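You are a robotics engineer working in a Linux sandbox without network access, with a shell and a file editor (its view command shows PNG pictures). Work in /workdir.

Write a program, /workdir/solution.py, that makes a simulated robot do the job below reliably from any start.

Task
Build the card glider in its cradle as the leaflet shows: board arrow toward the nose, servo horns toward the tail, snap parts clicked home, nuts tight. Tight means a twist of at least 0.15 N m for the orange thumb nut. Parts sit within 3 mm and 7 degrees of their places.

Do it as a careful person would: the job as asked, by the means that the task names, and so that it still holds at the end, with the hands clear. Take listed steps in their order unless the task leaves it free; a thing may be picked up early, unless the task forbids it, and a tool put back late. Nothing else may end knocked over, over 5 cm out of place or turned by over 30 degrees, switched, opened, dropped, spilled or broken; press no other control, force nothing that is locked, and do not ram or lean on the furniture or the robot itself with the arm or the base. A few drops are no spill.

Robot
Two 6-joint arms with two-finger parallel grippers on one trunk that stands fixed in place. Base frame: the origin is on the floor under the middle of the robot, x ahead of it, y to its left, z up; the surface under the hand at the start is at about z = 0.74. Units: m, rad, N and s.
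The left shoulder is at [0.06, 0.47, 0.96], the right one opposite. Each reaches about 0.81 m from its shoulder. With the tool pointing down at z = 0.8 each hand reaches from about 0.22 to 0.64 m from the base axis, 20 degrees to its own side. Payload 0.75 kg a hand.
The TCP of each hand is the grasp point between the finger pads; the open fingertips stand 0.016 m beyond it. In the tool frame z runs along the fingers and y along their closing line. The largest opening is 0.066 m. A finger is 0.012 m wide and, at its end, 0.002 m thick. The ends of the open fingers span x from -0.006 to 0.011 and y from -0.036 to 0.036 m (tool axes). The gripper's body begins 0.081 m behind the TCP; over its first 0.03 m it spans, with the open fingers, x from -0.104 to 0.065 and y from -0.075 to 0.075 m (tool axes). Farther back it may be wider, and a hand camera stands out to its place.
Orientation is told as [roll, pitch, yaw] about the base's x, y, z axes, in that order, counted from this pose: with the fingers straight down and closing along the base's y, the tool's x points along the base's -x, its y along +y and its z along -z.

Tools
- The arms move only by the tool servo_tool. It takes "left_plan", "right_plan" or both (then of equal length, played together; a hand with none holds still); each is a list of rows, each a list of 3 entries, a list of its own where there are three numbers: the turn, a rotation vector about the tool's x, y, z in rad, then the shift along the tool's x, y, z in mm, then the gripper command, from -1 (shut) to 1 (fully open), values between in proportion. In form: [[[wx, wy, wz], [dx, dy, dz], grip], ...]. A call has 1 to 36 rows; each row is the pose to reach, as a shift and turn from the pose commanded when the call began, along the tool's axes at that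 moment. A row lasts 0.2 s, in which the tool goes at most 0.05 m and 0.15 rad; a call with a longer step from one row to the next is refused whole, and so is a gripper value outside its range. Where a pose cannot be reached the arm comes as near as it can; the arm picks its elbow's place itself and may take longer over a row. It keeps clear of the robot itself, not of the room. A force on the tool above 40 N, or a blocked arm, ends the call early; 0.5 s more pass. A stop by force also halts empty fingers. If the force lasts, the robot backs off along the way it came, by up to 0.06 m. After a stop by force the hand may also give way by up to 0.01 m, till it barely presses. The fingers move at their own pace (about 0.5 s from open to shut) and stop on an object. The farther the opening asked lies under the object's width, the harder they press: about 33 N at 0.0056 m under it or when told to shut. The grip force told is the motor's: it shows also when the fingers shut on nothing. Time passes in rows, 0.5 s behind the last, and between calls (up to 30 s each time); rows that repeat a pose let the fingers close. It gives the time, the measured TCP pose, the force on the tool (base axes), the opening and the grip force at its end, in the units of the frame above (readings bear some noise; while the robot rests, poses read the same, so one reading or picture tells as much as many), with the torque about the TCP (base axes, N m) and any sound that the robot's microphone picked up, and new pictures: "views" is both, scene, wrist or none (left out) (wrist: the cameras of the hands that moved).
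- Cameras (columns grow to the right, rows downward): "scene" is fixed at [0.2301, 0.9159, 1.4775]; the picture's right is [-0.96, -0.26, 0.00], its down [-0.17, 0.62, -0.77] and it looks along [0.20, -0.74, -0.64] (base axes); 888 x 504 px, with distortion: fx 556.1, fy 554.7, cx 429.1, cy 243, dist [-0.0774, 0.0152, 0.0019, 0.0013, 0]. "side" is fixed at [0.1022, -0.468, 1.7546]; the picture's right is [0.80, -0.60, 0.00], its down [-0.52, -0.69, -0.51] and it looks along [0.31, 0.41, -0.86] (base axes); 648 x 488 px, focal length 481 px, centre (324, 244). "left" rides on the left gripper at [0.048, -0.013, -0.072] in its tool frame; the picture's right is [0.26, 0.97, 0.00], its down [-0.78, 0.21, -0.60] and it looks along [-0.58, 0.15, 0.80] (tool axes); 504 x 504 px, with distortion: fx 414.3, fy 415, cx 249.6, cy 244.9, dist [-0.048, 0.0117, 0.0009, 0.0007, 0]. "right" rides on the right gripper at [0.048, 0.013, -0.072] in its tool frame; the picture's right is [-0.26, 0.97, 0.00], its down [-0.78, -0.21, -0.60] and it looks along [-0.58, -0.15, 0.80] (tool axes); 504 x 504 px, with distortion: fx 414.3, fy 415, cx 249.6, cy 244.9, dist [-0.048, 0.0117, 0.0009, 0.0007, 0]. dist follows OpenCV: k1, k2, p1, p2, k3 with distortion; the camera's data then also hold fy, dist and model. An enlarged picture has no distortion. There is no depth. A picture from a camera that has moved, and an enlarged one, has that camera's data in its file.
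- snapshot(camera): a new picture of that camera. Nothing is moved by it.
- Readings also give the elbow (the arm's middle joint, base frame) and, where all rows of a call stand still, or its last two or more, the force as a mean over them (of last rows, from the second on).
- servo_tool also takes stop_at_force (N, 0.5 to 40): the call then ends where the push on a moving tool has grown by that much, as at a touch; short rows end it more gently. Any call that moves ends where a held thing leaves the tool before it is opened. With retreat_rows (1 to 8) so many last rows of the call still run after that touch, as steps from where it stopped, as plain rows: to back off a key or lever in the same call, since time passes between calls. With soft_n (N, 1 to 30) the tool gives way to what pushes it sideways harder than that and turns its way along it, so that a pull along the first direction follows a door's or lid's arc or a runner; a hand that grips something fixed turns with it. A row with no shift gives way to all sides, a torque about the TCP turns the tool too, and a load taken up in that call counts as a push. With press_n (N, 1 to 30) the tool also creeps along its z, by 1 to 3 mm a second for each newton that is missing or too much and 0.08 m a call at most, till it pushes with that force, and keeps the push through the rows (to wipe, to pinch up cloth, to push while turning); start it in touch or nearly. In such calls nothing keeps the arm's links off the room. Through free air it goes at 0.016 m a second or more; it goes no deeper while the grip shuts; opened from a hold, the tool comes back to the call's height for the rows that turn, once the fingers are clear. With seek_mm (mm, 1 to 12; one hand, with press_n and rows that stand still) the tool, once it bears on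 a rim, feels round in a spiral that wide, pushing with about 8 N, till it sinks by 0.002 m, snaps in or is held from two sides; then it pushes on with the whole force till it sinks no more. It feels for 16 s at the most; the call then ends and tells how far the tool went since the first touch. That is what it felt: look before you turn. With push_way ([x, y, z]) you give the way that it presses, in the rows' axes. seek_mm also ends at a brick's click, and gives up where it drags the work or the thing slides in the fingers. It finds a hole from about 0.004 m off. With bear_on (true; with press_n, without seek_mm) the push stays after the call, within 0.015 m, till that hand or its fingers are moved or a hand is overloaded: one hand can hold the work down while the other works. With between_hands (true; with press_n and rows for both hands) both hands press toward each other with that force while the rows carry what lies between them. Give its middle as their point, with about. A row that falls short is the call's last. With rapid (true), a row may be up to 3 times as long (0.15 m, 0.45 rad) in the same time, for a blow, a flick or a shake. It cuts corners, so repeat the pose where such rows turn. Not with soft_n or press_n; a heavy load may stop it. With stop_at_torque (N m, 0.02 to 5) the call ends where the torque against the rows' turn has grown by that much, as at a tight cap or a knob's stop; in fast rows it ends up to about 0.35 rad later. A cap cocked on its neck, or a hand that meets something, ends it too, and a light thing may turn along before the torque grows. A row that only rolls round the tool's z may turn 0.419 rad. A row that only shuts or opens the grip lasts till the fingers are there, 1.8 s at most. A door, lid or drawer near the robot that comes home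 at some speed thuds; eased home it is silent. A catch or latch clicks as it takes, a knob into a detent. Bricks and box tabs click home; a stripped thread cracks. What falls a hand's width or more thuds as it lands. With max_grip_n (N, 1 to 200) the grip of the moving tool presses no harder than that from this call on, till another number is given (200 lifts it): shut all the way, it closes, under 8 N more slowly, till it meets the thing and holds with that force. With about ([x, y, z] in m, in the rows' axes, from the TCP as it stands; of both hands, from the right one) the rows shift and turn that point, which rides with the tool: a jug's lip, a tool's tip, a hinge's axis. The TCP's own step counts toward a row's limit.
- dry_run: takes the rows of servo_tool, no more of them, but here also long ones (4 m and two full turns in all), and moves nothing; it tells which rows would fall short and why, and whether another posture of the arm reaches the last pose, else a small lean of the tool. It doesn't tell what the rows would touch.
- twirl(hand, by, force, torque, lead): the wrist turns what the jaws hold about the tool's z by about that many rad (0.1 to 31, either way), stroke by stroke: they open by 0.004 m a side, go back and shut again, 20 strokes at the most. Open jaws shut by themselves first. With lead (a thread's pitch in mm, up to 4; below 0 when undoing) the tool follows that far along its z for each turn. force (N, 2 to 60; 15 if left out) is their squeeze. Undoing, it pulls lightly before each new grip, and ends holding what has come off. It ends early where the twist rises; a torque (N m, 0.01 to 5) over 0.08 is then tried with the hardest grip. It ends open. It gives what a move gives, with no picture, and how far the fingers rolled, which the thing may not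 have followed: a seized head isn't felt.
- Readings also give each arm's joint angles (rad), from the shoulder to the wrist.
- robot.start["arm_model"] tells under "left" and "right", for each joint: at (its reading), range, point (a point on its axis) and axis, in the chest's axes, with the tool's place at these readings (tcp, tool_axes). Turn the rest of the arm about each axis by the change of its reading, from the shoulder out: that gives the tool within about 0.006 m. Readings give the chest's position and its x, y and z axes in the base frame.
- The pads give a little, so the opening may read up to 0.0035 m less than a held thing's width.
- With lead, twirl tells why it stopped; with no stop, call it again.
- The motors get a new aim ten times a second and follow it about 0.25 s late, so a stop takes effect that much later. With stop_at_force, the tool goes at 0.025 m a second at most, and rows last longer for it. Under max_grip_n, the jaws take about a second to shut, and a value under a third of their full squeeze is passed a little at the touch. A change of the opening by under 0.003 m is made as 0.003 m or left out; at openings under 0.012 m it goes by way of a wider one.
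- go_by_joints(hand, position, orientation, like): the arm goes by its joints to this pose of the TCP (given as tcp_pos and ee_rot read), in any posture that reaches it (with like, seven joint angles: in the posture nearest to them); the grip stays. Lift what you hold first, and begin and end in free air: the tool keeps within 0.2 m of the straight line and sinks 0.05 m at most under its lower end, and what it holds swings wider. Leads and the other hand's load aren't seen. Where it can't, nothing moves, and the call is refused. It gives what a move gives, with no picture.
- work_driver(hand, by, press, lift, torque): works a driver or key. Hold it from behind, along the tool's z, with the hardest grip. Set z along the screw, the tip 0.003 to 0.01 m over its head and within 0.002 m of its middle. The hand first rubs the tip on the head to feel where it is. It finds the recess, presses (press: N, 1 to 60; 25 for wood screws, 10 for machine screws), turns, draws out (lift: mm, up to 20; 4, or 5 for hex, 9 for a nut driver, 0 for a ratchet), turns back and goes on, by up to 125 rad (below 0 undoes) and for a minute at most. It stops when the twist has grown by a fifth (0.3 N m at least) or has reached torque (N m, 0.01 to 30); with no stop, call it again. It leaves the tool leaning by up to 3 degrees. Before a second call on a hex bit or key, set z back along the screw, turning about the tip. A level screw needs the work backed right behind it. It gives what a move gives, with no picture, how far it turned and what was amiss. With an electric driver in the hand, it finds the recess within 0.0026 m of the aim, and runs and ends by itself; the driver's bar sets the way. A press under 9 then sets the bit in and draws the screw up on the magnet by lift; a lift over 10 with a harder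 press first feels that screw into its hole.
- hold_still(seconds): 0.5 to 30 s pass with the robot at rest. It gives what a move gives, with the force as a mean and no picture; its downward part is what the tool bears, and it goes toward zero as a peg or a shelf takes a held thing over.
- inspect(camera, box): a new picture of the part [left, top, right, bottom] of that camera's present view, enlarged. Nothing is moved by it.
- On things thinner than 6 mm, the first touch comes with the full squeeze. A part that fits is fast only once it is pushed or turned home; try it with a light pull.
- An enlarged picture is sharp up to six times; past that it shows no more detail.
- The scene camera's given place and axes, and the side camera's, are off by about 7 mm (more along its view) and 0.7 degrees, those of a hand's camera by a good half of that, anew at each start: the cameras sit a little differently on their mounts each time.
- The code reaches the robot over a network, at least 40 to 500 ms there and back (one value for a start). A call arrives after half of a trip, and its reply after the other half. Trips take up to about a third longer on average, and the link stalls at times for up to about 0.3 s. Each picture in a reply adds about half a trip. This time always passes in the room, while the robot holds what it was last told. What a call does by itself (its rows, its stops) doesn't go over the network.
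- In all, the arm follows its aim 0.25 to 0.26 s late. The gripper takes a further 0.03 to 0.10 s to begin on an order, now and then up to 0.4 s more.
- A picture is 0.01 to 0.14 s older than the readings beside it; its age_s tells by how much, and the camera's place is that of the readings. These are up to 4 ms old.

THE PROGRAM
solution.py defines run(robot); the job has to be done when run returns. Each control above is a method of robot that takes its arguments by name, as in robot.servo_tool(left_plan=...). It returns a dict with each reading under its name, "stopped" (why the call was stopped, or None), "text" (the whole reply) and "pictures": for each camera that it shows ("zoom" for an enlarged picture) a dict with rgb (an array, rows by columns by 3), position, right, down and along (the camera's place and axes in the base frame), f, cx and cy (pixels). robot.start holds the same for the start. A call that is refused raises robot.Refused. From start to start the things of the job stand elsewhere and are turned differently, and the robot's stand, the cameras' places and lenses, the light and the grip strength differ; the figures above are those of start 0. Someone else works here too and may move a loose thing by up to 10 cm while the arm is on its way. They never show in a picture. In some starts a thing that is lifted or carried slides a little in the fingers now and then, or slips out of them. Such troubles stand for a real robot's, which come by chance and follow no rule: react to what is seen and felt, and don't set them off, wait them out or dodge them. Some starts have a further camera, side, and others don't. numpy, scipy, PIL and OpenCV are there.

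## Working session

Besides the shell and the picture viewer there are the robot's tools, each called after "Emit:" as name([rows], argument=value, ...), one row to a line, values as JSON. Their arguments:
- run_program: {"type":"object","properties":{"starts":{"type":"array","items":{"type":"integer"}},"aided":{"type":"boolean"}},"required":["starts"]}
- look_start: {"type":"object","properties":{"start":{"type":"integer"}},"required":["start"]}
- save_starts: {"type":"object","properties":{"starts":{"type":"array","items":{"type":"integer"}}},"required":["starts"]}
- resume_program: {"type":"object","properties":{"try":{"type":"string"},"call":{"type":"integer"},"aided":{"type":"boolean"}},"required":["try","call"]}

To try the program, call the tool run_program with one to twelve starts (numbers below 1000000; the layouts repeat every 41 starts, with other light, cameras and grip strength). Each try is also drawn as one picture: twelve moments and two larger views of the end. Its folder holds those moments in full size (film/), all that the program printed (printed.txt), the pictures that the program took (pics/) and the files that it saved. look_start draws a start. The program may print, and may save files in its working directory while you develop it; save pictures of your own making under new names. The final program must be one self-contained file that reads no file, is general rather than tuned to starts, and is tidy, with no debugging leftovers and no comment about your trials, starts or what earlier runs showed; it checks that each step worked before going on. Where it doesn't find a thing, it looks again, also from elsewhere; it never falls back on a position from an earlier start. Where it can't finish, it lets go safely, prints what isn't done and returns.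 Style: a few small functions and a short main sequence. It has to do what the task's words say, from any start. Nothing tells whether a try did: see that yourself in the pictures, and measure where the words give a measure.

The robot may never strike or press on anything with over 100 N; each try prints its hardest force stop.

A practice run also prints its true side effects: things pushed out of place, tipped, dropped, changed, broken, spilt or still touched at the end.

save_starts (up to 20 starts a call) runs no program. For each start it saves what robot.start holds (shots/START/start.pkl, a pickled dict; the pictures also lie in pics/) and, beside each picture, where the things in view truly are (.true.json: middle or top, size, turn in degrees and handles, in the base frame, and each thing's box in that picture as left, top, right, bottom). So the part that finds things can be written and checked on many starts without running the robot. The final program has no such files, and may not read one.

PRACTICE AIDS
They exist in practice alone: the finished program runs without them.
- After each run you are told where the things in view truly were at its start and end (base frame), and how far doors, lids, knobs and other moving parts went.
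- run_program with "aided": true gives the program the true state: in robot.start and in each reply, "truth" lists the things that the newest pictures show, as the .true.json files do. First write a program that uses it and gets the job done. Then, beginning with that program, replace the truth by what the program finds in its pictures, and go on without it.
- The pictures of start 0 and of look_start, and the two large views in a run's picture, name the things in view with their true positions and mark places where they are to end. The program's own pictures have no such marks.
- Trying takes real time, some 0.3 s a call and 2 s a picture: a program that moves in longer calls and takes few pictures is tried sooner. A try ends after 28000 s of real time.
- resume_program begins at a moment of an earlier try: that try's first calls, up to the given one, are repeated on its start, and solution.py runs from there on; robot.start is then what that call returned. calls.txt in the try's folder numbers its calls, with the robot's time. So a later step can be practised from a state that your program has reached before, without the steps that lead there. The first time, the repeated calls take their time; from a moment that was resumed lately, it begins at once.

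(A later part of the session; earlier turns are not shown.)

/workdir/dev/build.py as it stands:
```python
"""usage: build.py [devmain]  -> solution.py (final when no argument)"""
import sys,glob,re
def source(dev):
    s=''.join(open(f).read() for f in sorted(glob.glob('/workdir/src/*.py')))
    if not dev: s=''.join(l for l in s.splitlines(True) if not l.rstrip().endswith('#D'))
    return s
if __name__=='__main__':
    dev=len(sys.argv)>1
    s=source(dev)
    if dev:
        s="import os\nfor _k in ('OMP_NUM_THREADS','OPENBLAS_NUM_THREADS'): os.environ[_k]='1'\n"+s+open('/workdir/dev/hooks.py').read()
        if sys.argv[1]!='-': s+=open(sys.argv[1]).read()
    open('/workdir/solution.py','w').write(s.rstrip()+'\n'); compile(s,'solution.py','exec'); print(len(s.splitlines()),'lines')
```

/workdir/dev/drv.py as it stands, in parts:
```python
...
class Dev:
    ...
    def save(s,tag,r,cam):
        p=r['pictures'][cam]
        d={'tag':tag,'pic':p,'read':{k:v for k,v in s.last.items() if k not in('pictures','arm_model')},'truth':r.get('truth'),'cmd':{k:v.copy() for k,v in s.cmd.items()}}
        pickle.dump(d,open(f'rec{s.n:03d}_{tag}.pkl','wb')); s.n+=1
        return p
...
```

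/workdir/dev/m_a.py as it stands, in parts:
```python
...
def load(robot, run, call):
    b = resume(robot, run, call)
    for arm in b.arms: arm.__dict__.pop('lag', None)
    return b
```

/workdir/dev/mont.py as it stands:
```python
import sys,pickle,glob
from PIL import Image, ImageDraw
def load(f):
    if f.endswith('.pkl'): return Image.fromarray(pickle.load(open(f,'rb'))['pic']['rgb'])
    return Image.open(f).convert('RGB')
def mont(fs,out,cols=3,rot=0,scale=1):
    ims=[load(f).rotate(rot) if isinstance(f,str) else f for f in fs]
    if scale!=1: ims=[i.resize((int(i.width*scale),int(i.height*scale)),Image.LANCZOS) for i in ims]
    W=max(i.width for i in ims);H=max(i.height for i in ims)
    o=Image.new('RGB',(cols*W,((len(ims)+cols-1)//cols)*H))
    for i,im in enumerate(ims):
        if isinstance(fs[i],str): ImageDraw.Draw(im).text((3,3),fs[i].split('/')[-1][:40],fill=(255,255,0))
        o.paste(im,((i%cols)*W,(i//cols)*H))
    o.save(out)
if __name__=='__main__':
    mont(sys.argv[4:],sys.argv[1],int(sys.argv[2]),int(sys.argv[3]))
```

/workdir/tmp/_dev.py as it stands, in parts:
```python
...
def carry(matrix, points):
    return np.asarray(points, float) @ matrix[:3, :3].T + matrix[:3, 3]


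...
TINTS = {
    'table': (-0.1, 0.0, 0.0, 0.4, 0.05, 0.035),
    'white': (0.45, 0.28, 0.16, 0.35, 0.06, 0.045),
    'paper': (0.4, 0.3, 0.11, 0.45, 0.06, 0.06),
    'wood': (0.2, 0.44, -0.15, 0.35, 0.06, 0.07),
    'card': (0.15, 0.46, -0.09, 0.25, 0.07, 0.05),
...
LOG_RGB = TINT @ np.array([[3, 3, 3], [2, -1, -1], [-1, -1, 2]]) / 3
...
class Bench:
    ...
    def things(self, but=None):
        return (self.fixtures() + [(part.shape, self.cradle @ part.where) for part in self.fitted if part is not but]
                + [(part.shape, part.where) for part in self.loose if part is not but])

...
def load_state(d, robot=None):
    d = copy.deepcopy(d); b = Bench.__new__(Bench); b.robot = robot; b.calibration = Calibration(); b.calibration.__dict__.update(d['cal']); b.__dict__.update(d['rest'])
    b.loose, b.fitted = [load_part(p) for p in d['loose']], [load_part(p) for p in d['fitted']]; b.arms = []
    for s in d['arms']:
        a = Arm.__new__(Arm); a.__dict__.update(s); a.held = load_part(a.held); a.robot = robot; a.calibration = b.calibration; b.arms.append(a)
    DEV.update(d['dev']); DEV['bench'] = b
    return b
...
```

```bash
cd /workdir; ls runs | tail -1; cat runs/017*/log.txt | cut -c1-200
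```

```text
017_start3
  47 p020     0s CHECKPOINT board real 0 cpu 1
  47 p020     0s PLAN left [np.float64(0.1), np.float64(0.0)] [-0.81, 0.87, 1.09, 0.05, 1.09, 2.29]
  48 p020   138s swing right False 0 38.16
  49 p020   141s swing left False 0 36.79
  51 p021   146s again board 0.80 [5.89 5.42 -1.52 | -0.12 -0.13 -0.41]
  53 p022   149s again board 0.77 [0.38 0.41 -0.06 | -0.33 0.15 -0.07]
  61 p022   161s at grasp [0.10 2.01 2.60 | -0.16 0.24 -0.34]
  62 p022   162s shut 38.90 40
  64 p023   165s held board 0.69 557 [0.17 0.14 2.89 | -0.12 0.00 -0.17]
  64 p023   165s swing left False 35 12.30
  68 p024   177s cradle left 0.74 819 [-0.10 -0.23 0.42 | -0.02 -0.10 -0.17] prior 1.96
  68 p024   177s held board 0.71 556 [0.12 -0.00 -0.11 | 0.10 0.61 0.00]
  68 p024   177s OFF [3.10 -0.37 33.73 | -0.44 -0.55 -0.11]
  70 p025   180s cradle left 0.69 878 [-0.39 -0.16 0.24 | -0.08 0.03 -0.15] prior 1.86
  70 p025   180s held board 0.73 557 [-0.14 -0.01 0.15 | -0.07 -0.82 -0.04]
  70 p025   180s OFF [0.64 -1.25 15.04 | 0.38 -0.08 -0.20]
  70 p025   180s CHECKPOINT lined up real 64 cpu 6
  70 p025   180s    enter [-1.24 -0.64 15.04 | -0.08 -0.38 -0.20] lead 2 [1.0, -1.9, 4.4]
  71 p025   182s    enter [-1.13 0.46 10.19 | 0.23 -0.40 0.27] lead 1 [-2.5, 2.6, 3.9]
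  72 p025   184s    enter [-0.38 -0.17 9.63 | -0.00 -0.73 0.22] lead 2 [3.4, -2.2, 2.9]
  73 p025   185s    enter [-0.29 -0.38 9.13 | -0.00 -0.73 0.10] lead 2 [-0.4, 0.6, 3.3]
  74 p025   187s    enter [-0.22 -0.52 8.21 | -0.12 -0.72 0.14] lead 4 [0.1, 0.5, 4.3]
  75 p025   188s    enter [-0.22 -0.30 6.12 | -0.00 -0.72 0.03] lead 2 [-2.7, 1.6, 3.2]
  76 p025   189s    enter [-1.33 0.15 3.25 | 0.19 -0.36 -0.47] lead -0 [-10.4, 11.2, 1.4]
  77 p025   191s    slide [-1.43 0.48 2.07 | 0.30 -0.36 -0.46] lead 3 [-5.1, 5.6, 4.5]
  78 p025   192s    slide [-0.51 -0.52 1.19 | 0.12 -0.58 -0.50] lead 4 [-1.4, 2.3, 5.4]
  79 p025   193s    push 5 [-0.50 -0.53 0.91 | -0.10 -0.34 -0.40] [-2.3, 1.9, 7.9]
  80 p025   195s    push 10 [-0.58 -0.60 0.74 | -0.38 -0.21 -0.44] [2.5, -1.6, 12.7]
  81 p025   196s    >> servo_tool None heard: snap
  81 p025   196s    push 15 [-0.88 -0.26 -0.04 | -0.50 0.06 -0.05] [7.8, -7.5, 17.2]
  82 p025   198s    push 20 [-0.82 -0.20 -0.18 | -0.66 0.13 -0.07] [3.3, -3.3, 21.2]
  83 p025   200s    push 25 [-0.86 -0.20 -0.39 | -0.88 0.49 -0.08] [2.7, -0.4, 29.1]
  84 p025   201s    push 30 [-0.71 -0.24 -0.63 | -1.04 0.55 -0.10] [6.6, -6.1, 32.5]
  86 p026   204s cradle left 0.59 775 [-0.15 -0.89 0.33 | 0.15 -0.02 -0.08] prior 1.83
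  86 p026   204s held board 0.68 548 [-0.08 0.02 0.10 | -0.36 -0.34 0.02]
  86 p026   204s OFF [0.07 -0.10 -0.05 | -0.39 -0.66 0.04]
  90 p027   210s cradle left 0.74 1057 [-0.40 -0.27 0.08 | 0.15 -0.08 -0.03] prior 1.80
  90 p027   210s FINAL 0.77 [0.07 -0.07 -0.12 | -0.43 0.15 -0.09]
  90 p027   210s CHECKPOINT receiver real 116 cpu 9
  90 p027   210s PLAN left [np.float64(0.1), np.float64(0.0)] [-0.75, 0.75, 1.34, 0.05, 0.96, 2.35]
  91 p027   212s swing left False 0 29.06
  95 p028   223s again receiver 0.62 [-4.13 -8.79 -0.58 | 0.04 -0.26 -0.73]
  97 p029   226s again receiver 0.63 [-0.73 0.00 -2.18 | 0.48 0.47 -0.22]
 103 p029   235s at grasp [1.31 -0.33 0.83 | 0.05 -0.08 -0.21]
 104 p029   236s shut 18.80 20
 106 p030   239s held receiver 0.66 229 [0.66 0.17 0.70 | 0.20 -0.41 0.01]
 106 p030   239s swing left False 70 14.33
 110 p031   251s cradle left 0.67 755 [-0.11 -0.13 -0.17 | 0.03 -0.17 -0.04] prior 1.81
 110 p031   251s held receiver 0.61 229 [0.04 0.08 -0.13 | -0.57 -0.13 -0.02]
 110 p031   251s OFF [-0.82 3.31 29.42 | 0.11 -0.68 -0.19]
 112 p032   254s cradle left 0.66 740 [0.04 -0.17 0.08 | 0.01 -0.10 0.05] prior 1.80
 112 p032   254s held receiver 0.52 229 [0.51 0.12 0.25 | -0.45 2.37 -0.31]
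 112 p032   254s OFF [-1.63 2.93 12.39 | 2.69 -0.26 -0.25]
 112 p032   254s CHECKPOINT lined up real 180 cpu 13
 112 p032   254s    enter [-2.93 -1.62 12.39 | 0.26 2.69 -0.25] lead -0 [1.7, -1.8, 3.7]
 113 p032   256s    enter [-2.69 -0.27 11.32 | 0.44 2.64 -0.35] lead -1 [-6.0, 4.4, 2.8]
 114 p032   258s    enter [-0.33 0.49 11.05 | 0.52 2.05 0.04] lead -1 [3.3, -2.9, 2.9]
 115 p032   259s    enter [-0.01 1.13 8.88 | 0.68 2.00 0.05] lead -1 [-7.9, 6.8, 2.1]
 116 p032   260s    enter [0.11 0.92 8.69 | 0.68 1.94 0.04] lead -2 [2.0, -0.3, 2.3]
 117 p032   262s    enter [0.01 1.02 8.49 | 0.68 1.94 0.04] lead -2 [1.5, -1.0, 3.1]
 118 p032   263s    enter [-0.19 1.02 8.20 | 0.67 1.94 0.15] lead -2 [-6.0, 4.9, 2.7]
 119 p032   265s    enter [0.56 0.51 8.43 | 0.88 1.40 0.17] lead -2 [-0.4, 1.3, 3.4]
 120 p032   266s    enter [0.88 0.14 8.24 | 0.77 1.29 0.14] lead 1 [0.7, 0.5, 2.8]
 121 p032   268s    enter [0.68 0.13 8.04 | 0.76 1.29 0.14] lead 1 [-0.1, 0.2, 3.5]
 122 p032   269s    enter [0.68 -0.33 7.73 | 0.65 1.24 0.12] lead 3 [0.4, 0.1, 3.6]
 123 p032   270s    enter [-0.24 -0.35 6.88 | 0.79 1.54 -0.26] lead 3 [-6.3, 5.7, 2.8]
 124 p032   272s    enter [-0.40 0.27 4.93 | 1.12 1.53 -0.21] lead 1 [-4.1, 4.6, 3.6]
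 125 p032   273s    enter [0.16 -0.05 4.55 | 0.87 1.30 0.14] lead 4 [0.6, -0.6, 4.1]
 126 p032   275s    enter [0.37 -0.27 4.16 | 0.86 1.24 0.13] lead 6 [0.4, -0.5, 4.3]
 127 p032   276s    enter [0.25 -0.28 2.65 | 0.86 1.24 0.12] lead 6 [-0.9, 0.2, 4.2]
 128 p032   277s    slide [0.42 -0.50 0.35 | 0.86 1.25 0.11] lead 6 [-0.1, -0.4, 3.8]
 129 p032   278s    slide [0.42 -0.51 0.15 | 0.85 1.25 0.11] lead 6 [-0.8, 1.7, 3.9]
 130 p032   280s    push 5 [0.35 -0.43 -0.19 | 0.74 1.37 0.21] [0.0, 0.3, 7.1]
 131 p032   281s    push 10 [-0.06 -0.05 -0.31 | 0.45 1.77 0.58] [-2.5, 2.8, 12.3]
 132 p032   283s    push 15 [-0.33 -0.00 -0.50 | 0.16 2.06 0.72] [2.4, -1.5, 19.0]
 133 p032   284s    push 20 [-0.51 0.01 -0.71 | -0.18 2.35 0.90] [6.1, -5.4, 23.0]
 134 p032   286s    push 25 [-0.58 0.05 -0.90 | -0.46 2.64 0.99] [0.5, 0.7, 26.9]
 135 p032   288s    push 30 [-0.67 -0.00 -1.15 | -0.63 2.77 0.91] [6.7, -5.8, 32.7]
 137 p033   290s cradle left 0.57 669 [0.15 0.03 -0.19 | 0.05 0.24 -0.11] prior 1.80
 137 p033   290s held receiver 0.64 208 [-0.46 -0.23 -0.20 | 0.58 -2.40 0.21]
 137 p033   290s OFF [-0.41 0.22 -0.36 | 0.58 1.73 1.34]
 141 p034   296s cradle left 0.66 1173 [-0.09 0.40 0.12 | -0.04 0.15 -0.09] prior 1.77
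 141 p034   296s FINAL 0.56 [0.36 0.07 -0.25 | 0.78 -0.75 0.69]
 141 p034   296s CHECKPOINT battery real 250 cpu 16
 141 p034   296s PLAN right [np.float64(1.0), np.float64(1.3)] [1.01, 1.0, 0.93, -0.5, 0.99, 1.28]
 142 p034   299s swing left False 0 24.36
 144 p034   305s swing right False 0 46.82
 146 p035   309s again battery 0.64 [-4.90 10.79 -0.89 | 0.26 -0.08 0.84]
 148 p036   312s again battery 0.70 [-0.50 -0.90 -1.02 | -0.46 0.21 0.01]
 156 p036   324s at grasp [-1.24 -0.04 1.22 | -0.09 0.15 -0.29]
 157 p036   325s shut 29.00 30
 159 p037   328s held battery 0.51 340 [-1.22 -0.09 1.64 | -0.07 0.24 -0.01]
 159 p037   328s swing right False 70 9.00
 161 p038   333s cradle right 0.71 227 [0.54 -0.80 0.30 | -0.09 0.18 0.26] prior 2.10
 161 p038   333s held battery 0.63 340 [-0.14 -0.04 -0.02 | -0.20 -0.03 -0.01]
 161 p038   333s OFF [-4.29 -1.74 29.88 | -0.05 -0.27 -0.02]
 163 p039   335s cradle right 0.65 307 [0.55 -0.65 -0.01 | 0.01 -0.01 0.11] prior 1.88
 163 p039   335s held battery 0.54 297 [0.07 -0.26 0.30 | 0.48 0.31 -0.01]
 163 p039   335s OFF [0.24 -0.80 10.90 | 0.13 0.26 0.43]
 163 p039   335s CHECKPOINT lined up real 304 cpu 20
 163 p039   335s    enter [-0.81 -0.24 10.90 | 0.26 -0.13 0.43] lead -1 [2.3, 3.6, 3.0]
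 164 p039   338s    enter [-0.41 -0.38 9.69 | 0.36 -0.13 0.49] lead 2 [1.0, 2.5, 4.3]
 165 p039   339s    enter [-0.16 -1.93 7.03 | 0.02 -0.19 0.13] lead -1 [-10.6, -16.9, 3.2]
 166 p039   340s    enter [0.91 -0.09 6.94 | 0.78 -0.45 -0.36] lead -1 [1.2, 0.6, 3.5]
 167 p039   342s    enter [-0.10 -0.48 3.82 | 0.17 -0.19 0.10] lead -7 [-9.8, -17.1, 3.1]
 168 p039   343s    slide [-0.06 -0.52 0.00 | 0.08 -0.07 0.17] lead -8 [-10.8, -15.0, 4.5]
 169 p039   344s    slide [0.15 -0.37 0.00 | 0.17 -0.13 0.23] lead -7 [-10.1, -13.1, 4.7]
 170 p039   346s    push 5 [0.15 -0.04 -0.07 | 0.39 0.32 0.04] [-3.6, -6.3, 9.9]
 171 p039   348s    push 10 [-0.13 -0.01 -0.53 | 0.54 0.72 0.06] [-1.8, -3.7, 14.9]
 172 p039   349s    push 15 [-0.33 -0.07 -0.63 | 0.81 1.40 -0.05] [-1.1, -4.2, 20.8]
 173 p039   351s    push 20 [-0.54 -0.19 -0.83 | 1.14 2.09 -0.14] [-3.5, -7.1, 25.0]
 174 p039   352s    push 25 [-0.87 -0.12 -1.27 | 1.53 3.05 -0.21] [0.3, -0.5, 30.3]
 175 p039   354s    push 30 [-1.28 -0.15 -1.44 | 1.96 4.38 0.07] [-1.4, -6.3, 33.8]
 177 p040   357s cradle right 0.69 257 [0.56 -0.59 0.17 | -0.13 0.01 -0.08] prior 1.83
 177 p040   357s held battery 0.49 283 [0.24 0.21 0.49 | -1.50 3.54 0.31]
 177 p040   357s OFF [0.31 -0.32 -0.40 | -0.85 0.28 -0.20]
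 181 p041   363s cradle right 0.68 529 [0.58 -0.19 0.25 | 0.03 0.17 0.09] prior 1.81
 181 p041   363s FINAL 0.47 [-0.39 -2.31 2.11 | -0.04 0.07 0.02]
 181 p041   363s CHECKPOINT boom real 347 cpu 22
 181 p041   363s no direct plan
 181 p041   363s CHECKPOINT  real 349 cpu 25
```

```bash
cd /workdir; python - <<'E'
import json,glob
f=sorted(glob.glob('shots/5/pics/*.true.json'))[1]
d=json.load(open(f)); print(d.keys())
for t in d['things']:
    if any(k in t['name'] for k in ('boom','fin','fusel','cradle','leaf','nut')): print(t)
print([t['name'] for t in d['things']])
print({k:v for k,v in d.items() if k!='things'})
E
cat tmp/t5.py; cat dev/st1.py | head -20
```

```text
dict_keys(['time_s', 'things'])
{'name': 'glider tail boom', 'centre': [0.441, 0.414, 0.762], 'size': [0.169, 0.028, 0.044], 'yaw': -93.0, 'tilt': 0, 'foot_top_z': [0.74, 0.784]}
{'name': 'card tail fin', 'centre': [0.352, 0.299, 0.746], 'size': [0.048, 0.018, 0.072], 'yaw': 3.0, 'tilt': 97, 'foot_top_z': [0.733, 0.76]}
{'name': 'orange thumb nut', 'centre': [0.28, -0.318, 0.749], 'size': [0.024, 0.024, 0.018], 'yaw': 36.0, 'tilt': 0, 'foot_top_z': [0.74, 0.758]}
{'name': 'orange thumb nut', 'centre': [0.341, -0.228, 0.749], 'size': [0.024, 0.024, 0.018], 'yaw': 161.0, 'tilt': 0, 'foot_top_z': [0.74, 0.758], 'box': [214, -15, 246, 22]}
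['glider battery', 'glider receiver', 'card tailplane', 'glider servo', 'glider servo', 'glider servo', 'glider servo', 'left card wing', 'right card wing', 'glider control board', 'glider tail boom', 'card tail fin', 'glider nose', 'clear glider hatch', 'orange thumb nut', 'orange thumb nut']
{'time_s': 0.0}
from env import *
os.chdir('/workdir/tmp'); DEV['shows']=False
print(len(hand_points(30)[0]))
SEATS=[('board',(-4,0,33)),('receiver',(-54,0,25)),('battery',(48,0,25)),('boom',(-170.5,0,29)),('servo',(-45,57,32.2)),('servo',(-45,-57,32.2)),('servo',(-181,0,32)),('servo',(-137,0,32)),('tailplane',(-230,0,51)),('fin',(-230,0,61)),('left wing',(18,58,43)),('right wing',(18,-58,43)),('nut',(33,58,53)),('nut',(33,-58,53)),('hatch',(0,0,48)),('nose',(115,0,29))]
for st in map(int,sys.argv[1:]):
    b=load_state(pickle.load(open(glob.glob(f'/workdir/runs/010_start{st}/ck/*')[0],'rb')))
    b.loose=[p for p in b.loose if abs(truth_error(p,truth_of(st))[:2]).max()<25]
    for kind,at in SEATS:
        t=time.time(); seats=twins(kind,b.cradle@shift(*at)); ms=[(plan(b,p,seats),p) for p in b.loose if p.kind==kind]
        if not ms: print(kind,'missing'); continue
        m,p=min(ms,key=lambda e:sum(s.cost for s in e[0])+len(e[0]) if e[0] else 1e9)
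        print(st,kind,'%.1fs'%(time.time()-t),*['| %s w%d o%d c%.1f lean %.0f el %.2f'%(s.arm.side[0],s.grasp.width,s.opening,s.cost,np.arccos(-s.tool[2,2])/DEG*np.sign(s.tool[2,0]),s.arm.joints_for(s.tool)[2]) for s in m or ()])
        b.loose.remove(p); p.where=shift(*at); b.fitted.append(p)
from drv import *
np.set_printoptions(linewidth=200,suppress=True)
for j,run in enumerate(['008_start0','008_start1']):
    log=pickle.load(open(f'/workdir/runs/{run}/log.pkl','rb'))
    L=[l for l in log if l[0] in('arrive','wait','ax0','ax1','ax2')]
    C=np.array([l[2][:3,3] for l in L]); R=np.array([readpose(l[3],'left')[:3,3] for l in L])
    qc=np.array([inverse(SH['left'],l[2]) for l in L]); qr=np.array([readq(l[3],'left') for l in L])
    if j==0:
      for i in range(len(L)):
        if i<26 or i%2==1: print(L[i][0],np.round(C[i]-C[0],1),np.round(R[i]-C[0],1),np.round((qc[i]-qc[0])*1e3).astype(int),np.round((qr[i]-qc[i])*1e3).astype(int),L[i][3]['left_force'])
    print('range',np.round((qr-qc).min(0)*1e3),np.round((qr-qc).max(0)*1e3))
    for l in log:
        if l[0] in('look','park') and j==1: print(l[1],np.round(1e3*(readq(l[3],l[1])-inverse(SH[l[1]],l[2]))),np.round(readpose(l[3],l[1])[:3,3]-l[2][:3,3],1),l[3][l[1]+'_force'])
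        if l[0]=='grip': print(l[3]['left_gripper_width'],l[3]['left_gripper_force'],l[3]['clock'])
```

```bash
cd /workdir; head -c 600 tmp/c1.txt; echo; cat dev/c4.py | head -20; cat tmp/t6.py; cat dev/m_survey.py
```

```text
{'L': 85, 'W': np.float64(41.954692320052), 't': np.float64(2.8628001348838885), 'H': np.float64(52.912764942072954), 'F': np.float64(24.200047690087025), 'B': np.float64(21.57266344860814), 'bx0': np.float64(29.55907366339029), 'bx1': np.float64(66.35378521427609), 'by': np.float64(33.32667070269232), 'ft': np.float64(2.7740200572117852), 'bz': np.float64(30.992196800108506), 'rx0': np.float64(-67.43598930032503), 'rx1': np.float64(-40.69555487330183), 'ry': np.float64(20.362992571046686), 'lc': np.float64(-4.030053372375983), 'lx': np.float64(15.895745570991071), 'ly0': np.float64(19.1181610
from c3 import *
D=pickle.load(open('/workdir/tmp/cal2.pkl','rb'))
pics=[];wh=[]
for s,h,f,cam,C,Fw,sc in D:
    if sc>0.68 and norm(C[:3,3]-Fw[:3,3])<300:
        p=loadrec(f); p.where=C; p.hand=[(fingers(66),C@inv(cam))]; pics.append(p); wh.append(Fw.copy())
pics=pics[::2]; wh=wh[::2]; print(len(pics))
bundle(fus2,F,pics,wh,fixed=['L','pc','lcn','sc','nz0'],iters=7,span=8,sig=3,extra=lambda p,w:p.hand)
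pickle.dump(dict(F),open('/workdir/tmp/fus2.pkl','wb'))
S=Shape(**fus2(F))
mont([overlay(pics[i],[(S,wh[i])]+pics[i].hand,k=1) for i in np.linspace(0,len(pics)-1,6).astype(int)],'/workdir/tmp/a.png',3)
from env import *
st=int(sys.argv[1]); kind=sys.argv[2]
b=load_state(pickle.load(open(glob.glob(f'/workdir/runs/010_start{st}/ck/*')[0],'rb')))
b.loose=[p for p in b.loose if abs(truth_error(p,truth_of(st))[:2]).max()<25]
def nm(sh): return {id(CRADLE):'cradle',id(LEAFLET):'leaflet',id(PLATFORM):'platform',**{id(v):k for k,v in SHAPES.items()}}[id(sh)]
for p in b.loose:
  if p.kind==kind and (kind!='servo' or p.middle[0]>500 and p.middle[1]<200):
    th=b.things(p); print(kind,p.middle)
    for s in stations(th,b.arms,grasps(kind),[p.where],True)[:9]:
        o=s.grasp.width+6; pts,mg=hand_points(o); w=carry(s.tool,pts); c=[(clearance([t],w)-mg) for t in th]; i=np.argmin([x.min() for x in c])
        print(' ',s.arm.side,s.grasp.width,'lean %.0f'%(np.arccos(-s.tool[2,2])/DEG*np.sign(s.tool[2,0])),'eff %.1f cost %.1f'%(s.effort,s.cost),s.arm.joints_for(s.tool).tolist().__class__(np.round(s.arm.joints_for(s.tool),2).tolist()),s.arm.strain(s.above),nm(th[i][0]),round(c[i].min(),1),pts[c[i].argmin()],'table',round((w[:,2]-740-mg).min(),1),pts[(w[:,2]-mg).argmin()])
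def run(robot):
    b = Bench(robot)
    for arm in b.arms:
        calibrate(b, arm); survey(b, arm)
        log('errors', np.round(b.calibration.state[arm.errors] / np.r_[[DEG] * 10, 1, 1, 1, [DEG] * 3], 2).tolist())
    checkpoint(b)
    log('cradle', b.calibration.state[:2], b.calibration.state[2] / DEG)
    for p in b.loose: log(p.kind, p.score, p.middle)
```

```bash
cd /workdir; timeout 200 dev/py tmp/t6.py 0 servo | cut -c1-220; cat > tmp/top.py <<'E'
from env import *
def top(b,extra=(),k=1.6,box=((170,860),(-560,660))):
    (x0,x1),(y0,y1)=box; im=np.full((int((x1-x0)*k),int((y1-y0)*k),3),(70,110,90),np.uint8)
    S=[(carry(w,s),np.exp(LOG_RGB[list(TINTS).index(c)])*(90,125,105)) for sh,w in list(b.things()[1:])+list(extra) for c,g in sh.by_colour.items() for s in g]
    for s,c in sorted(S,key=lambda e:e[0][:,2].max()):
        h=cv2.convexHull(np.int32(np.c_[(y1-s[:,1])*k,(x1-s[:,0])*k]*8)); cv2.fillConvexPoly(im,h,np.clip(c,0,255).tolist(),cv2.LINE_AA,3); cv2.polylines(im,[h],True,(0,0,0),1,cv2.LINE_AA,3)
    return Image.fromarray(im)
if __name__=='__main__':
    b=load_state(pickle.load(open(sys.argv[1],'rb'))); top(b,k=0.85).save('/workdir/tmp/a.png')
E
PYTHONPATH=tmp timeout 100 dev/py tmp/top.py runs/010_start0/ck/*
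```

```text
servo [566.18  10.17 756.85]
  left 38 lean 37 eff 2.5 cost inf [-0.66, 1.04, 0.98, -0.5, 0.54, -2.35] 0.6404131211259293 cradle -8.5 [-106.    16.  -113.5] table 12.4 [-1.4 23.8 16. ]
  left 38 lean -37 eff 2.7 cost inf [-0.66, 1.06, 0.94, -0.47, 0.56, 0.76] 0.47014003406177834 cradle -8.6 [ 68.     8.67 -70.67] table 12.4 [  8.6 -23.8  16. ]
  right 13 lean 38 eff 3.7 cost inf [0.85, 1.1, 0.87, -0.46, 0.58, -2.61] 0.5173860144615552 cradle -5.8 [-13.49 -25.05 -18.64] table 19.0 [-1.4 11.3 16. ]
  left 38 lean -45 eff 4.1 cost inf [-0.64, 1.02, 1.09, -0.83, 0.4, 1.11] 2.37847350975493 cradle -8.8 [ 68.    -8.67 -92.  ] table 12.4 [  8.6 -23.8  16. ]
  left 38 lean 45 eff 4.3 cost inf [-0.64, 1.01, 1.12, -0.87, 0.38, -1.97] 2.556793686398485 cradle -10.9 [-106.   32.  -98.] table 11.1 [-106.   32.  -98.]
  left 38 lean 30 eff 4.3 cost inf [-0.67, 1.12, 0.78, -0.29, 0.76, -2.55] 0.013945029643063322 cradle -7.8 [-13.49  32.21 -18.64] table 12.4 [-1.4 23.8 16. ]
  right 13 lean -38 eff 4.5 cost inf [0.85, 1.11, 0.81, -0.44, 0.61, 0.51] 0.339455121638609 cradle -3.3 [ 48.     8.67 -60.  ] table 19.0 [  8.6 -11.3  16. ]
  right 13 lean -45 eff 4.8 cost inf [0.86, 1.06, 1.0, -0.73, 0.4, 0.8] 2.8451920001345776 cradle -7.5 [ 68.  26. -92.] table 19.0 [  8.6 -11.3  16. ]
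  right 13 lean 45 eff 4.9 cost inf [0.86, 1.05, 1.03, -0.78, 0.38, -2.29] inf cradle -7.6 [-71.6 -32.  -98. ] table 17.0 [-106.   32.  -98.]
servo [557.6   84.95 757.24]
  left 13 lean 30 eff 1.0 cost inf [-0.52, 0.99, 1.02, -0.56, 0.85, -1.91] 0.0 cradle -5.5 [-14.7  27.9 -22.1] table 19.4 [ -1.4 -11.3  16. ]
  left 13 lean -30 eff 1.1 cost inf [-0.53, 1.0, 0.99, -0.55, 0.86, 1.2] 0.0 cradle -4.8 [ 16.3 -27.9 -22.1] table 19.4 [ 8.6 11.3 16. ]
  left 38 lean 30 eff 1.1 cost inf [-0.8, 1.01, 1.0, 0.53, 0.87, 1.92] 0.0 cradle -6.0 [-14.7  25.7 -22.1] table 12.8 [ -1.4 -23.8  16. ]
  left 13 lean 38 eff 1.2 cost inf [-0.49, 0.96, 1.13, -0.79, 0.76, -1.69] 0.0 cradle -5.1 [-14.7  27.9 -22.1] table 19.4 [ -1.4 -11.3  16. ]
  left 13 lean -38 eff 1.2 cost inf [-0.5, 0.97, 1.1, -0.78, 0.77, 1.42] 0.0 cradle -5.3 [ 16.3 -27.9 -22.1] table 19.4 [ 8.6 11.3 16. ]
  left 38 lean 37 eff 1.2 cost inf [-0.84, 0.99, 1.1, 0.75, 0.79, 1.71] 0.0 cradle -10.5 [-106.    0.  -98.] table 12.8 [ -1.4 -23.8  16. ]
  left 38 lean -37 eff 1.3 cost inf [-0.83, 0.99, 1.07, 0.73, 0.8, -1.41] 0.0 cradle -6.0 [ 16.3 -25.7 -22.1] table 12.8 [ 8.6 23.8 16. ]
  left 38 lean -30 eff 1.3 cost inf [-0.79, 1.02, 0.97, 0.52, 0.88, -1.2] 0.0 cradle -5.6 [ 22.5 -46.6 -44. ] table 12.8 [ 8.6 23.8 16. ]
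  left 13 lean -45 eff 1.7 cost inf [-0.46, 0.96, 1.19, -1.02, 0.74, 1.66] 0.0 cradle -5.4 [ 16.3 -27.9 -22.1] table 19.4 [ 8.6 11.3 16. ]Traceback (most recent call last):
  File "/workdir/tmp/top.py", line 1, in <module>
    from env import *
  File "/workdir/dev/env.py", line 7, in <module>
    exec(compile(open('/workdir/tmp/_dev.py').read(),'/workdir/tmp/_dev.py','exec'))
    ~~~~^^^^^^^^^^^^^^^^^^^^^^^^^^^^^^^^^^^^^^^^^^^^^^^^^^^^^^^^^^^^^^^^^^^^^^^^^^^^
  File "/workdir/tmp/_dev.py", line 5, in <module>
    import cv2
ModuleNotFoundError: No module named 'cv2'
```

View /workdir/tmp/a.png

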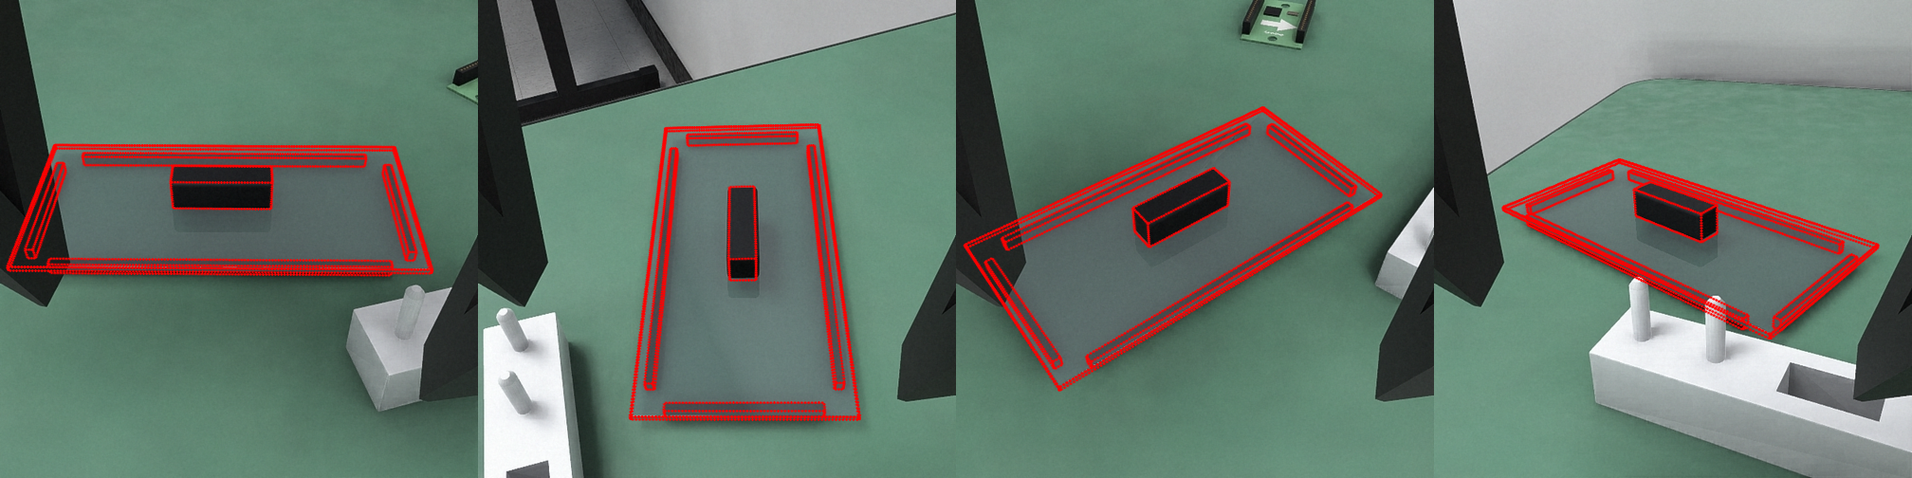

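```bash
cd /workdir && ls src dev tmp runs && wc -l src/*.py dev/*.py && cat src/01_math.py src/02_shape.py
```

```text
dev:
__pycache__
ba0.py
base.py
build.py
c1.py
c2.py
c3.py
c4.py
c5.py
cam.py
drv.py
env.py
fg.py
fg2.py
fg3.py
g1.py
g2.py
g3.py
geo.py
h1.py
hooks.py
lib.py
lib2.py
m_a.py
m_b.py
m_j.py
m_j2.py
m_j3.py
m_k.py
m_survey.py
mont.py
orth.py
py
st1.py

runs:
003_start0
004_start0
005_start0
006_start0
007_start1
008_start0
008_start1
009_start0
009_start1
009_start2
009_start3
010_start0
010_start1
010_start2
010_start3
010_start4
010_start5
011_start0
011_start3
012_start3
013_start3
014_start3
015_start3
015_start5
016_start3
017_start3

src:
01_math.py
02_shape.py
03_kit.py
04_see.py
05_arm.py
06_bench.py
07_move.py
08_plan.py
09_work.py

tmp:
_dev.py
a.png
b.png
c.png
c1.txt
cal.pkl
cal2.pkl
d.png
e.png
fus.pkl
fus2.pkl
m.png
m0.png
m1.png
ov
prof
stats.py
t1.py
t2.py
t3.py
t4.py
t5.py
t6.py
t7.py
t8.py
top.py
wh.pkl
    70 src/01_math.py
   162 src/02_shape.py
    93 src/03_kit.py
   189 src/04_see.py
   206 src/05_arm.py
   168 src/06_bench.py
    94 src/07_move.py
   117 src/08_plan.py
   125 src/09_work.py
    30 dev/ba0.py
    50 dev/base.py
    13 dev/build.py
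    15 dev/c1.py
    27 dev/c2.py
    28 dev/c3.py
    11 dev/c4.py
    27 dev/c5.py
    17 dev/cam.py
    52 dev/drv.py
    29 dev/env.py
    15 dev/fg.py
    25 dev/fg2.py
    40 dev/fg3.py
     8 dev/g1.py
    25 dev/g2.py
    13 dev/g3.py
   114 dev/geo.py
    28 dev/h1.py
    85 dev/hooks.py
    16 dev/lib.py
    19 dev/lib2.py
    27 dev/m_a.py
    31 dev/m_b.py
    15 dev/m_j.py
    27 dev/m_j2.py
    26 dev/m_j3.py
    22 dev/m_k.py
     8 dev/m_survey.py
    16 dev/mont.py
    10 dev/orth.py
    14 dev/st1.py
  2107 total
"""Builds the card glider: finds the kit with the hand cameras, then fits its parts in the leaflet's order."""
import itertools
from functools import cached_property, lru_cache

import cv2
import numpy as np
from numpy.linalg import inv, norm
from scipy.spatial import ConvexHull
from scipy.spatial.transform import Rotation

# ---------------------------------------------------------------- poses (mm, rad)

DEG = np.pi / 180
TABLE_Z = 740.0


class Trouble(Exception):
    """A step did not work out."""


def turn(vector):
    return cv2.Rodrigues(np.array(vector, float))[0]


def pose(place=(0, 0, 0), axes=np.eye(3)):
    matrix = np.eye(4)
    matrix[:3, :3], matrix[:3, 3] = axes, place
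    return matrix


def shift(x=0.0, y=0.0, z=0.0):
    return pose((x, y, z))


def spin(x=0.0, y=0.0, z=0.0):
    return pose(axes=turn((x, y, z)))


def nudge(six):
    """The pose for a shift (first three numbers) and a rotation vector (last three)."""
    return pose(six[:3], turn(six[3:]))


def gap(start, end):
    """The six numbers with which start @ nudge(...) gives end."""
    step = inv(start) @ end
    return np.r_[step[:3, 3], Rotation.from_matrix(step[:3, :3]).as_rotvec()]


def carry(matrix, points):
    return np.asarray(points, float) @ matrix[:3, :3].T + matrix[:3, 3]


def apart(start, end, point):
    """How a point that rides along shifts from one pose to another, and the turn, in the room's axes."""
    return np.r_[carry(end, point) - carry(start, point), Rotation.from_matrix(end[:3, :3] @ start[:3, :3].T).as_rotvec()]


def unit(vectors):
    return vectors / np.maximum(norm(vectors, axis=-1, keepdims=True), 1e-9)


def doubt(mm, degrees, frame=np.eye(4)):
    """Covariance of a nudge whose spread is given along and about the axes of `frame`."""
    root = np.kron(np.eye(2), frame[:3, :3])
    root[:3, 3:] = np.cross(frame[:3, 3], frame[:3, :3].T).T
    root = root * np.r_[np.ones(3) * mm, np.ones(3) * np.array(degrees) * DEG]
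    return root @ root.T


# ---------------------------------------------------------------- shapes made of coloured convex solids

# Each colour as seen against the table: log brightness, log red/green, log blue/green, then their spreads.
TINTS = {
    'table': (-0.1, 0.0, 0.0, 0.4, 0.05, 0.035),
    'white': (0.45, 0.28, 0.16, 0.35, 0.06, 0.045),
    'paper': (0.4, 0.3, 0.11, 0.45, 0.06, 0.06),
    'wood': (0.2, 0.44, -0.15, 0.35, 0.06, 0.07),
    'card': (0.15, 0.46, -0.09, 0.25, 0.07, 0.05),
    'orange': (-0.05, 0.86, -0.46, 0.4, 0.16, 0.25),
    'red': (-0.3, 1.25, 0.1, 0.55, 0.3, 0.12),
    'blue': (-0.45, -0.25, 0.7, 0.4, 0.27, 0.17),
    'black': (-1.15, 0.27, 0.1, 0.4, 0.11, 0.11),
    'pcb': (0.15, 0.01, -0.06, 0.25, 0.07, 0.05),
    'grey': (-0.4, 0.16, 0.06, 0.38, 0.06, 0.05),
    'glass': (-0.05, 0.18, 0.13, 0.3, 0.06, 0.04),
    'hole': (-0.5, 0.3, 0.0, 0.7, 0.45, 0.35),
    'silver': (0.0, 0.26, 0.14, 0.6, 0.06, 0.05)}
TINT, TINT_SPREAD = np.hsplit(np.array(list(TINTS.values())), 2)
LOG_RGB = TINT @ np.array([[3, 3, 3], [2, -1, -1], [-1, -1, 2]]) / 3


def box(x, y, z):
    return np.array(list(itertools.product(x, y, z)), float)


def both(half, middle=0.0):
    return middle - half, middle + half


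def slab(outline, z):
    return np.array([(x, y, level) for x, y in outline for level in z], float)


def round_solid(x, y, *rings, sides=12):
    """A solid of revolution about an upright axis, from (radius, height) rings."""
    angles = np.arange(sides) * 2 * np.pi / sides
    return np.array([(x + r * np.cos(a), y + r * np.sin(a), z) for r, z in rings for a in angles])


def spot(x, y, radius, z):
    return round_solid(x, y, (radius, z - 0.01), (radius, z + 0.01))


def peg(x, y, radius, foot, top):
    return round_solid(x, y, (radius, foot), (radius, top - radius), (radius / 2, top))


def bevelled(x, y, z, foot, top):
    """A box with its lower and upper edges cut back."""
    ends = [box((x[0] + cut, x[1] - cut), (y[0] + cut, y[1] - cut), (level,)) for cut, level in zip((foot, top), z)]
    return np.vstack([box(x, y, (z[0] + foot, z[1] - top)), *ends])


def walls(x, y, inner_x, inner_y, z):
    return [box((x[0], inner_x[0]), y, z), box((inner_x[1], x[1]), y, z),
            box(inner_x, (y[0], inner_y[0]), z), box(inner_x, (inner_y[1], y[1]), z)]


def mirrored(*solids):
    return [solid * (1, side, 1) for solid in solids for side in (1, -1)]


class Shape:
    """Coloured convex solids, with the planes that bound them and the edges between these."""

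    def __init__(self, **solids_by_colour):
        self.by_colour = solids_by_colour
        self.solids = [solid for group in solids_by_colour.values() for solid in group]
        colours = [list(TINTS).index(name) for name, group in solids_by_colour.items() for _ in group]
        self.corners = np.vstack(self.solids)
        planes, edges, first, offset = [], [], [], 0
        for solid in self.solids:
            hull = ConvexHull(solid)
            face = np.argmax(hull.equations[:, :3] @ hull.equations[:, :3].T > 0.99999, axis=1)
            kept, face = np.unique(face, return_inverse=True)
            first.append(len(planes))
            for i, j in zip(*np.nonzero(face[hull.neighbors] > face[:, None])):
                ends = np.delete(hull.simplices[i], j) + offset
                edges.append([*ends, face[i] + first[-1], face[hull.neighbors[i, j]] + first[-1]])
            planes += list(hull.equations[kept])
            offset += len(solid)
        self.planes, self.edges = np.array(planes), np.array(edges)
        self.first, self.last = np.array(first), np.array(first[1:] + [len(planes)])
        self.colours = np.repeat(colours, self.last - self.first)
        self.centres = np.array([solid.mean(0) for solid in self.solids])
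        self.radii = np.array([norm(solid - solid.mean(0), axis=1).max() for solid in self.solids])
        self.middle = (self.corners.min(0) + self.corners.max(0)) / 2
        self.half = self.corners.max(0) - self.middle
        self.radius = norm(self.corners - self.middle, axis=1).max()

    def hit(self, eye, rays):
        """For unit rays from eye: the distance to the shape (inf for a miss) and the plane met."""
        distance, plane = np.full(len(rays), np.inf), np.zeros(len(rays), int)
        height, toward = self.planes[:, :3] @ eye + self.planes[:, 3], self.centres - eye
        aimed = (toward @ rays.T) ** 2 > ((toward ** 2).sum(1) - self.radii ** 2)[:, None]
        for solid in np.flatnonzero(aimed.any(1)):
            start, end, near = self.first[solid], self.last[solid], np.flatnonzero(aimed[solid])
            slope = self.planes[start:end, :3] @ rays[near].T + 1e-12
            reach = -height[start:end, None] / slope
            entry = np.where(slope < 0, reach, -np.inf)
            inside, leave = entry.max(0), np.where(slope > 0, reach, np.inf).min(0)
            met = (inside < leave) & (inside > 0) & (inside < distance[near])
            distance[near[met]], plane[near[met]] = inside[met], start + entry[:, met].argmax(0)
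        return distance, plane

    def clearance(self, points):
        """About how far each point lies outside the shape."""
        result = (abs(points - self.middle) - self.half).max(1)
        near = np.flatnonzero(result < 40)
        if len(near):
            heights = self.planes[:, :3] @ points[near].T + self.planes[:, 3:]
            nearest = np.min([heights[start:end].max(0) for start, end in zip(self.first, self.last)], axis=0)
            result[near] = np.maximum(result[near], nearest)
        return result

    def skin(self, spacing):
        """Points about evenly spread over the surfaces of the solids."""
        points = []
        for triangle in np.vstack([solid[ConvexHull(solid).simplices] for solid in self.solids]):
            n = int(np.ptp(triangle, axis=0).max() / spacing) + 1
            points.append(np.array([(i, j, n - i - j) for i in range(n + 1) for j in range(n + 1 - i)]) @ triangle / n)
        points = np.vstack([self.corners, *points])
        return points[np.unique(np.floor(points / spacing), axis=0, return_index=True)[1]]

    @cached_property
    def points(self):
        return np.vstack([self.corners, self.skin(8)])

    def edge_samples(self, eye, spacing):
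        """Edge numbers and fractions along them, for the creases and outlines that face the eye."""
        facing = self.planes[:, :3] @ eye + self.planes[:, 3] > 0
        a, b = self.edges[:, 2], self.edges[:, 3]
        sharp = (self.planes[a, :3] * self.planes[b, :3]).sum(1) < 0.75
        length = norm(self.corners[self.edges[:, 0]] - self.corners[self.edges[:, 1]], axis=1)
        shown = (facing[a] != facing[b]) | (sharp & facing[a])
        counts = np.where(shown & (length > 0.5), np.ceil(length / spacing), 0).astype(int)
        edge = np.repeat(np.arange(len(counts)), counts)
        return edge, (np.arange(len(edge)) - np.repeat(np.cumsum(counts) - counts, counts) + 0.5) / counts[edge]


def trace(things, eye, rays):
    """Distance, colour number and surface normal of what each ray meets among (shape, pose) pairs."""
    distance, colour = np.full(len(rays), 1e5), np.zeros(len(rays), int)
    normal = np.tile((0.0, 0.0, 1.0), (len(rays), 1))
    for shape, where in things:
        reach, plane = shape.hit(carry(inv(where), eye), rays @ where[:3, :3])
        met = reach < distance
        distance[met], colour[met] = reach[met], shape.colours[plane[met]]
        normal[met] = shape.planes[plane[met], :3] @ where[:3, :3].T
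    return distance, colour, normal


def clearance(things, points):
    """About how far each point lies from the nearest of these things, up to 100 mm."""
    result, middle, radius = np.full(len(points), 100.0), (points.min(0) + points.max(0)) / 2, norm(np.ptp(points, axis=0))
    for shape, where in things:
        if norm(carry(where, shape.middle) - middle) < shape.radius + radius / 2 + 60:
            result = np.minimum(result, shape.clearance((points - where[:3, 3]) @ where[:3, :3]))
    return result
```

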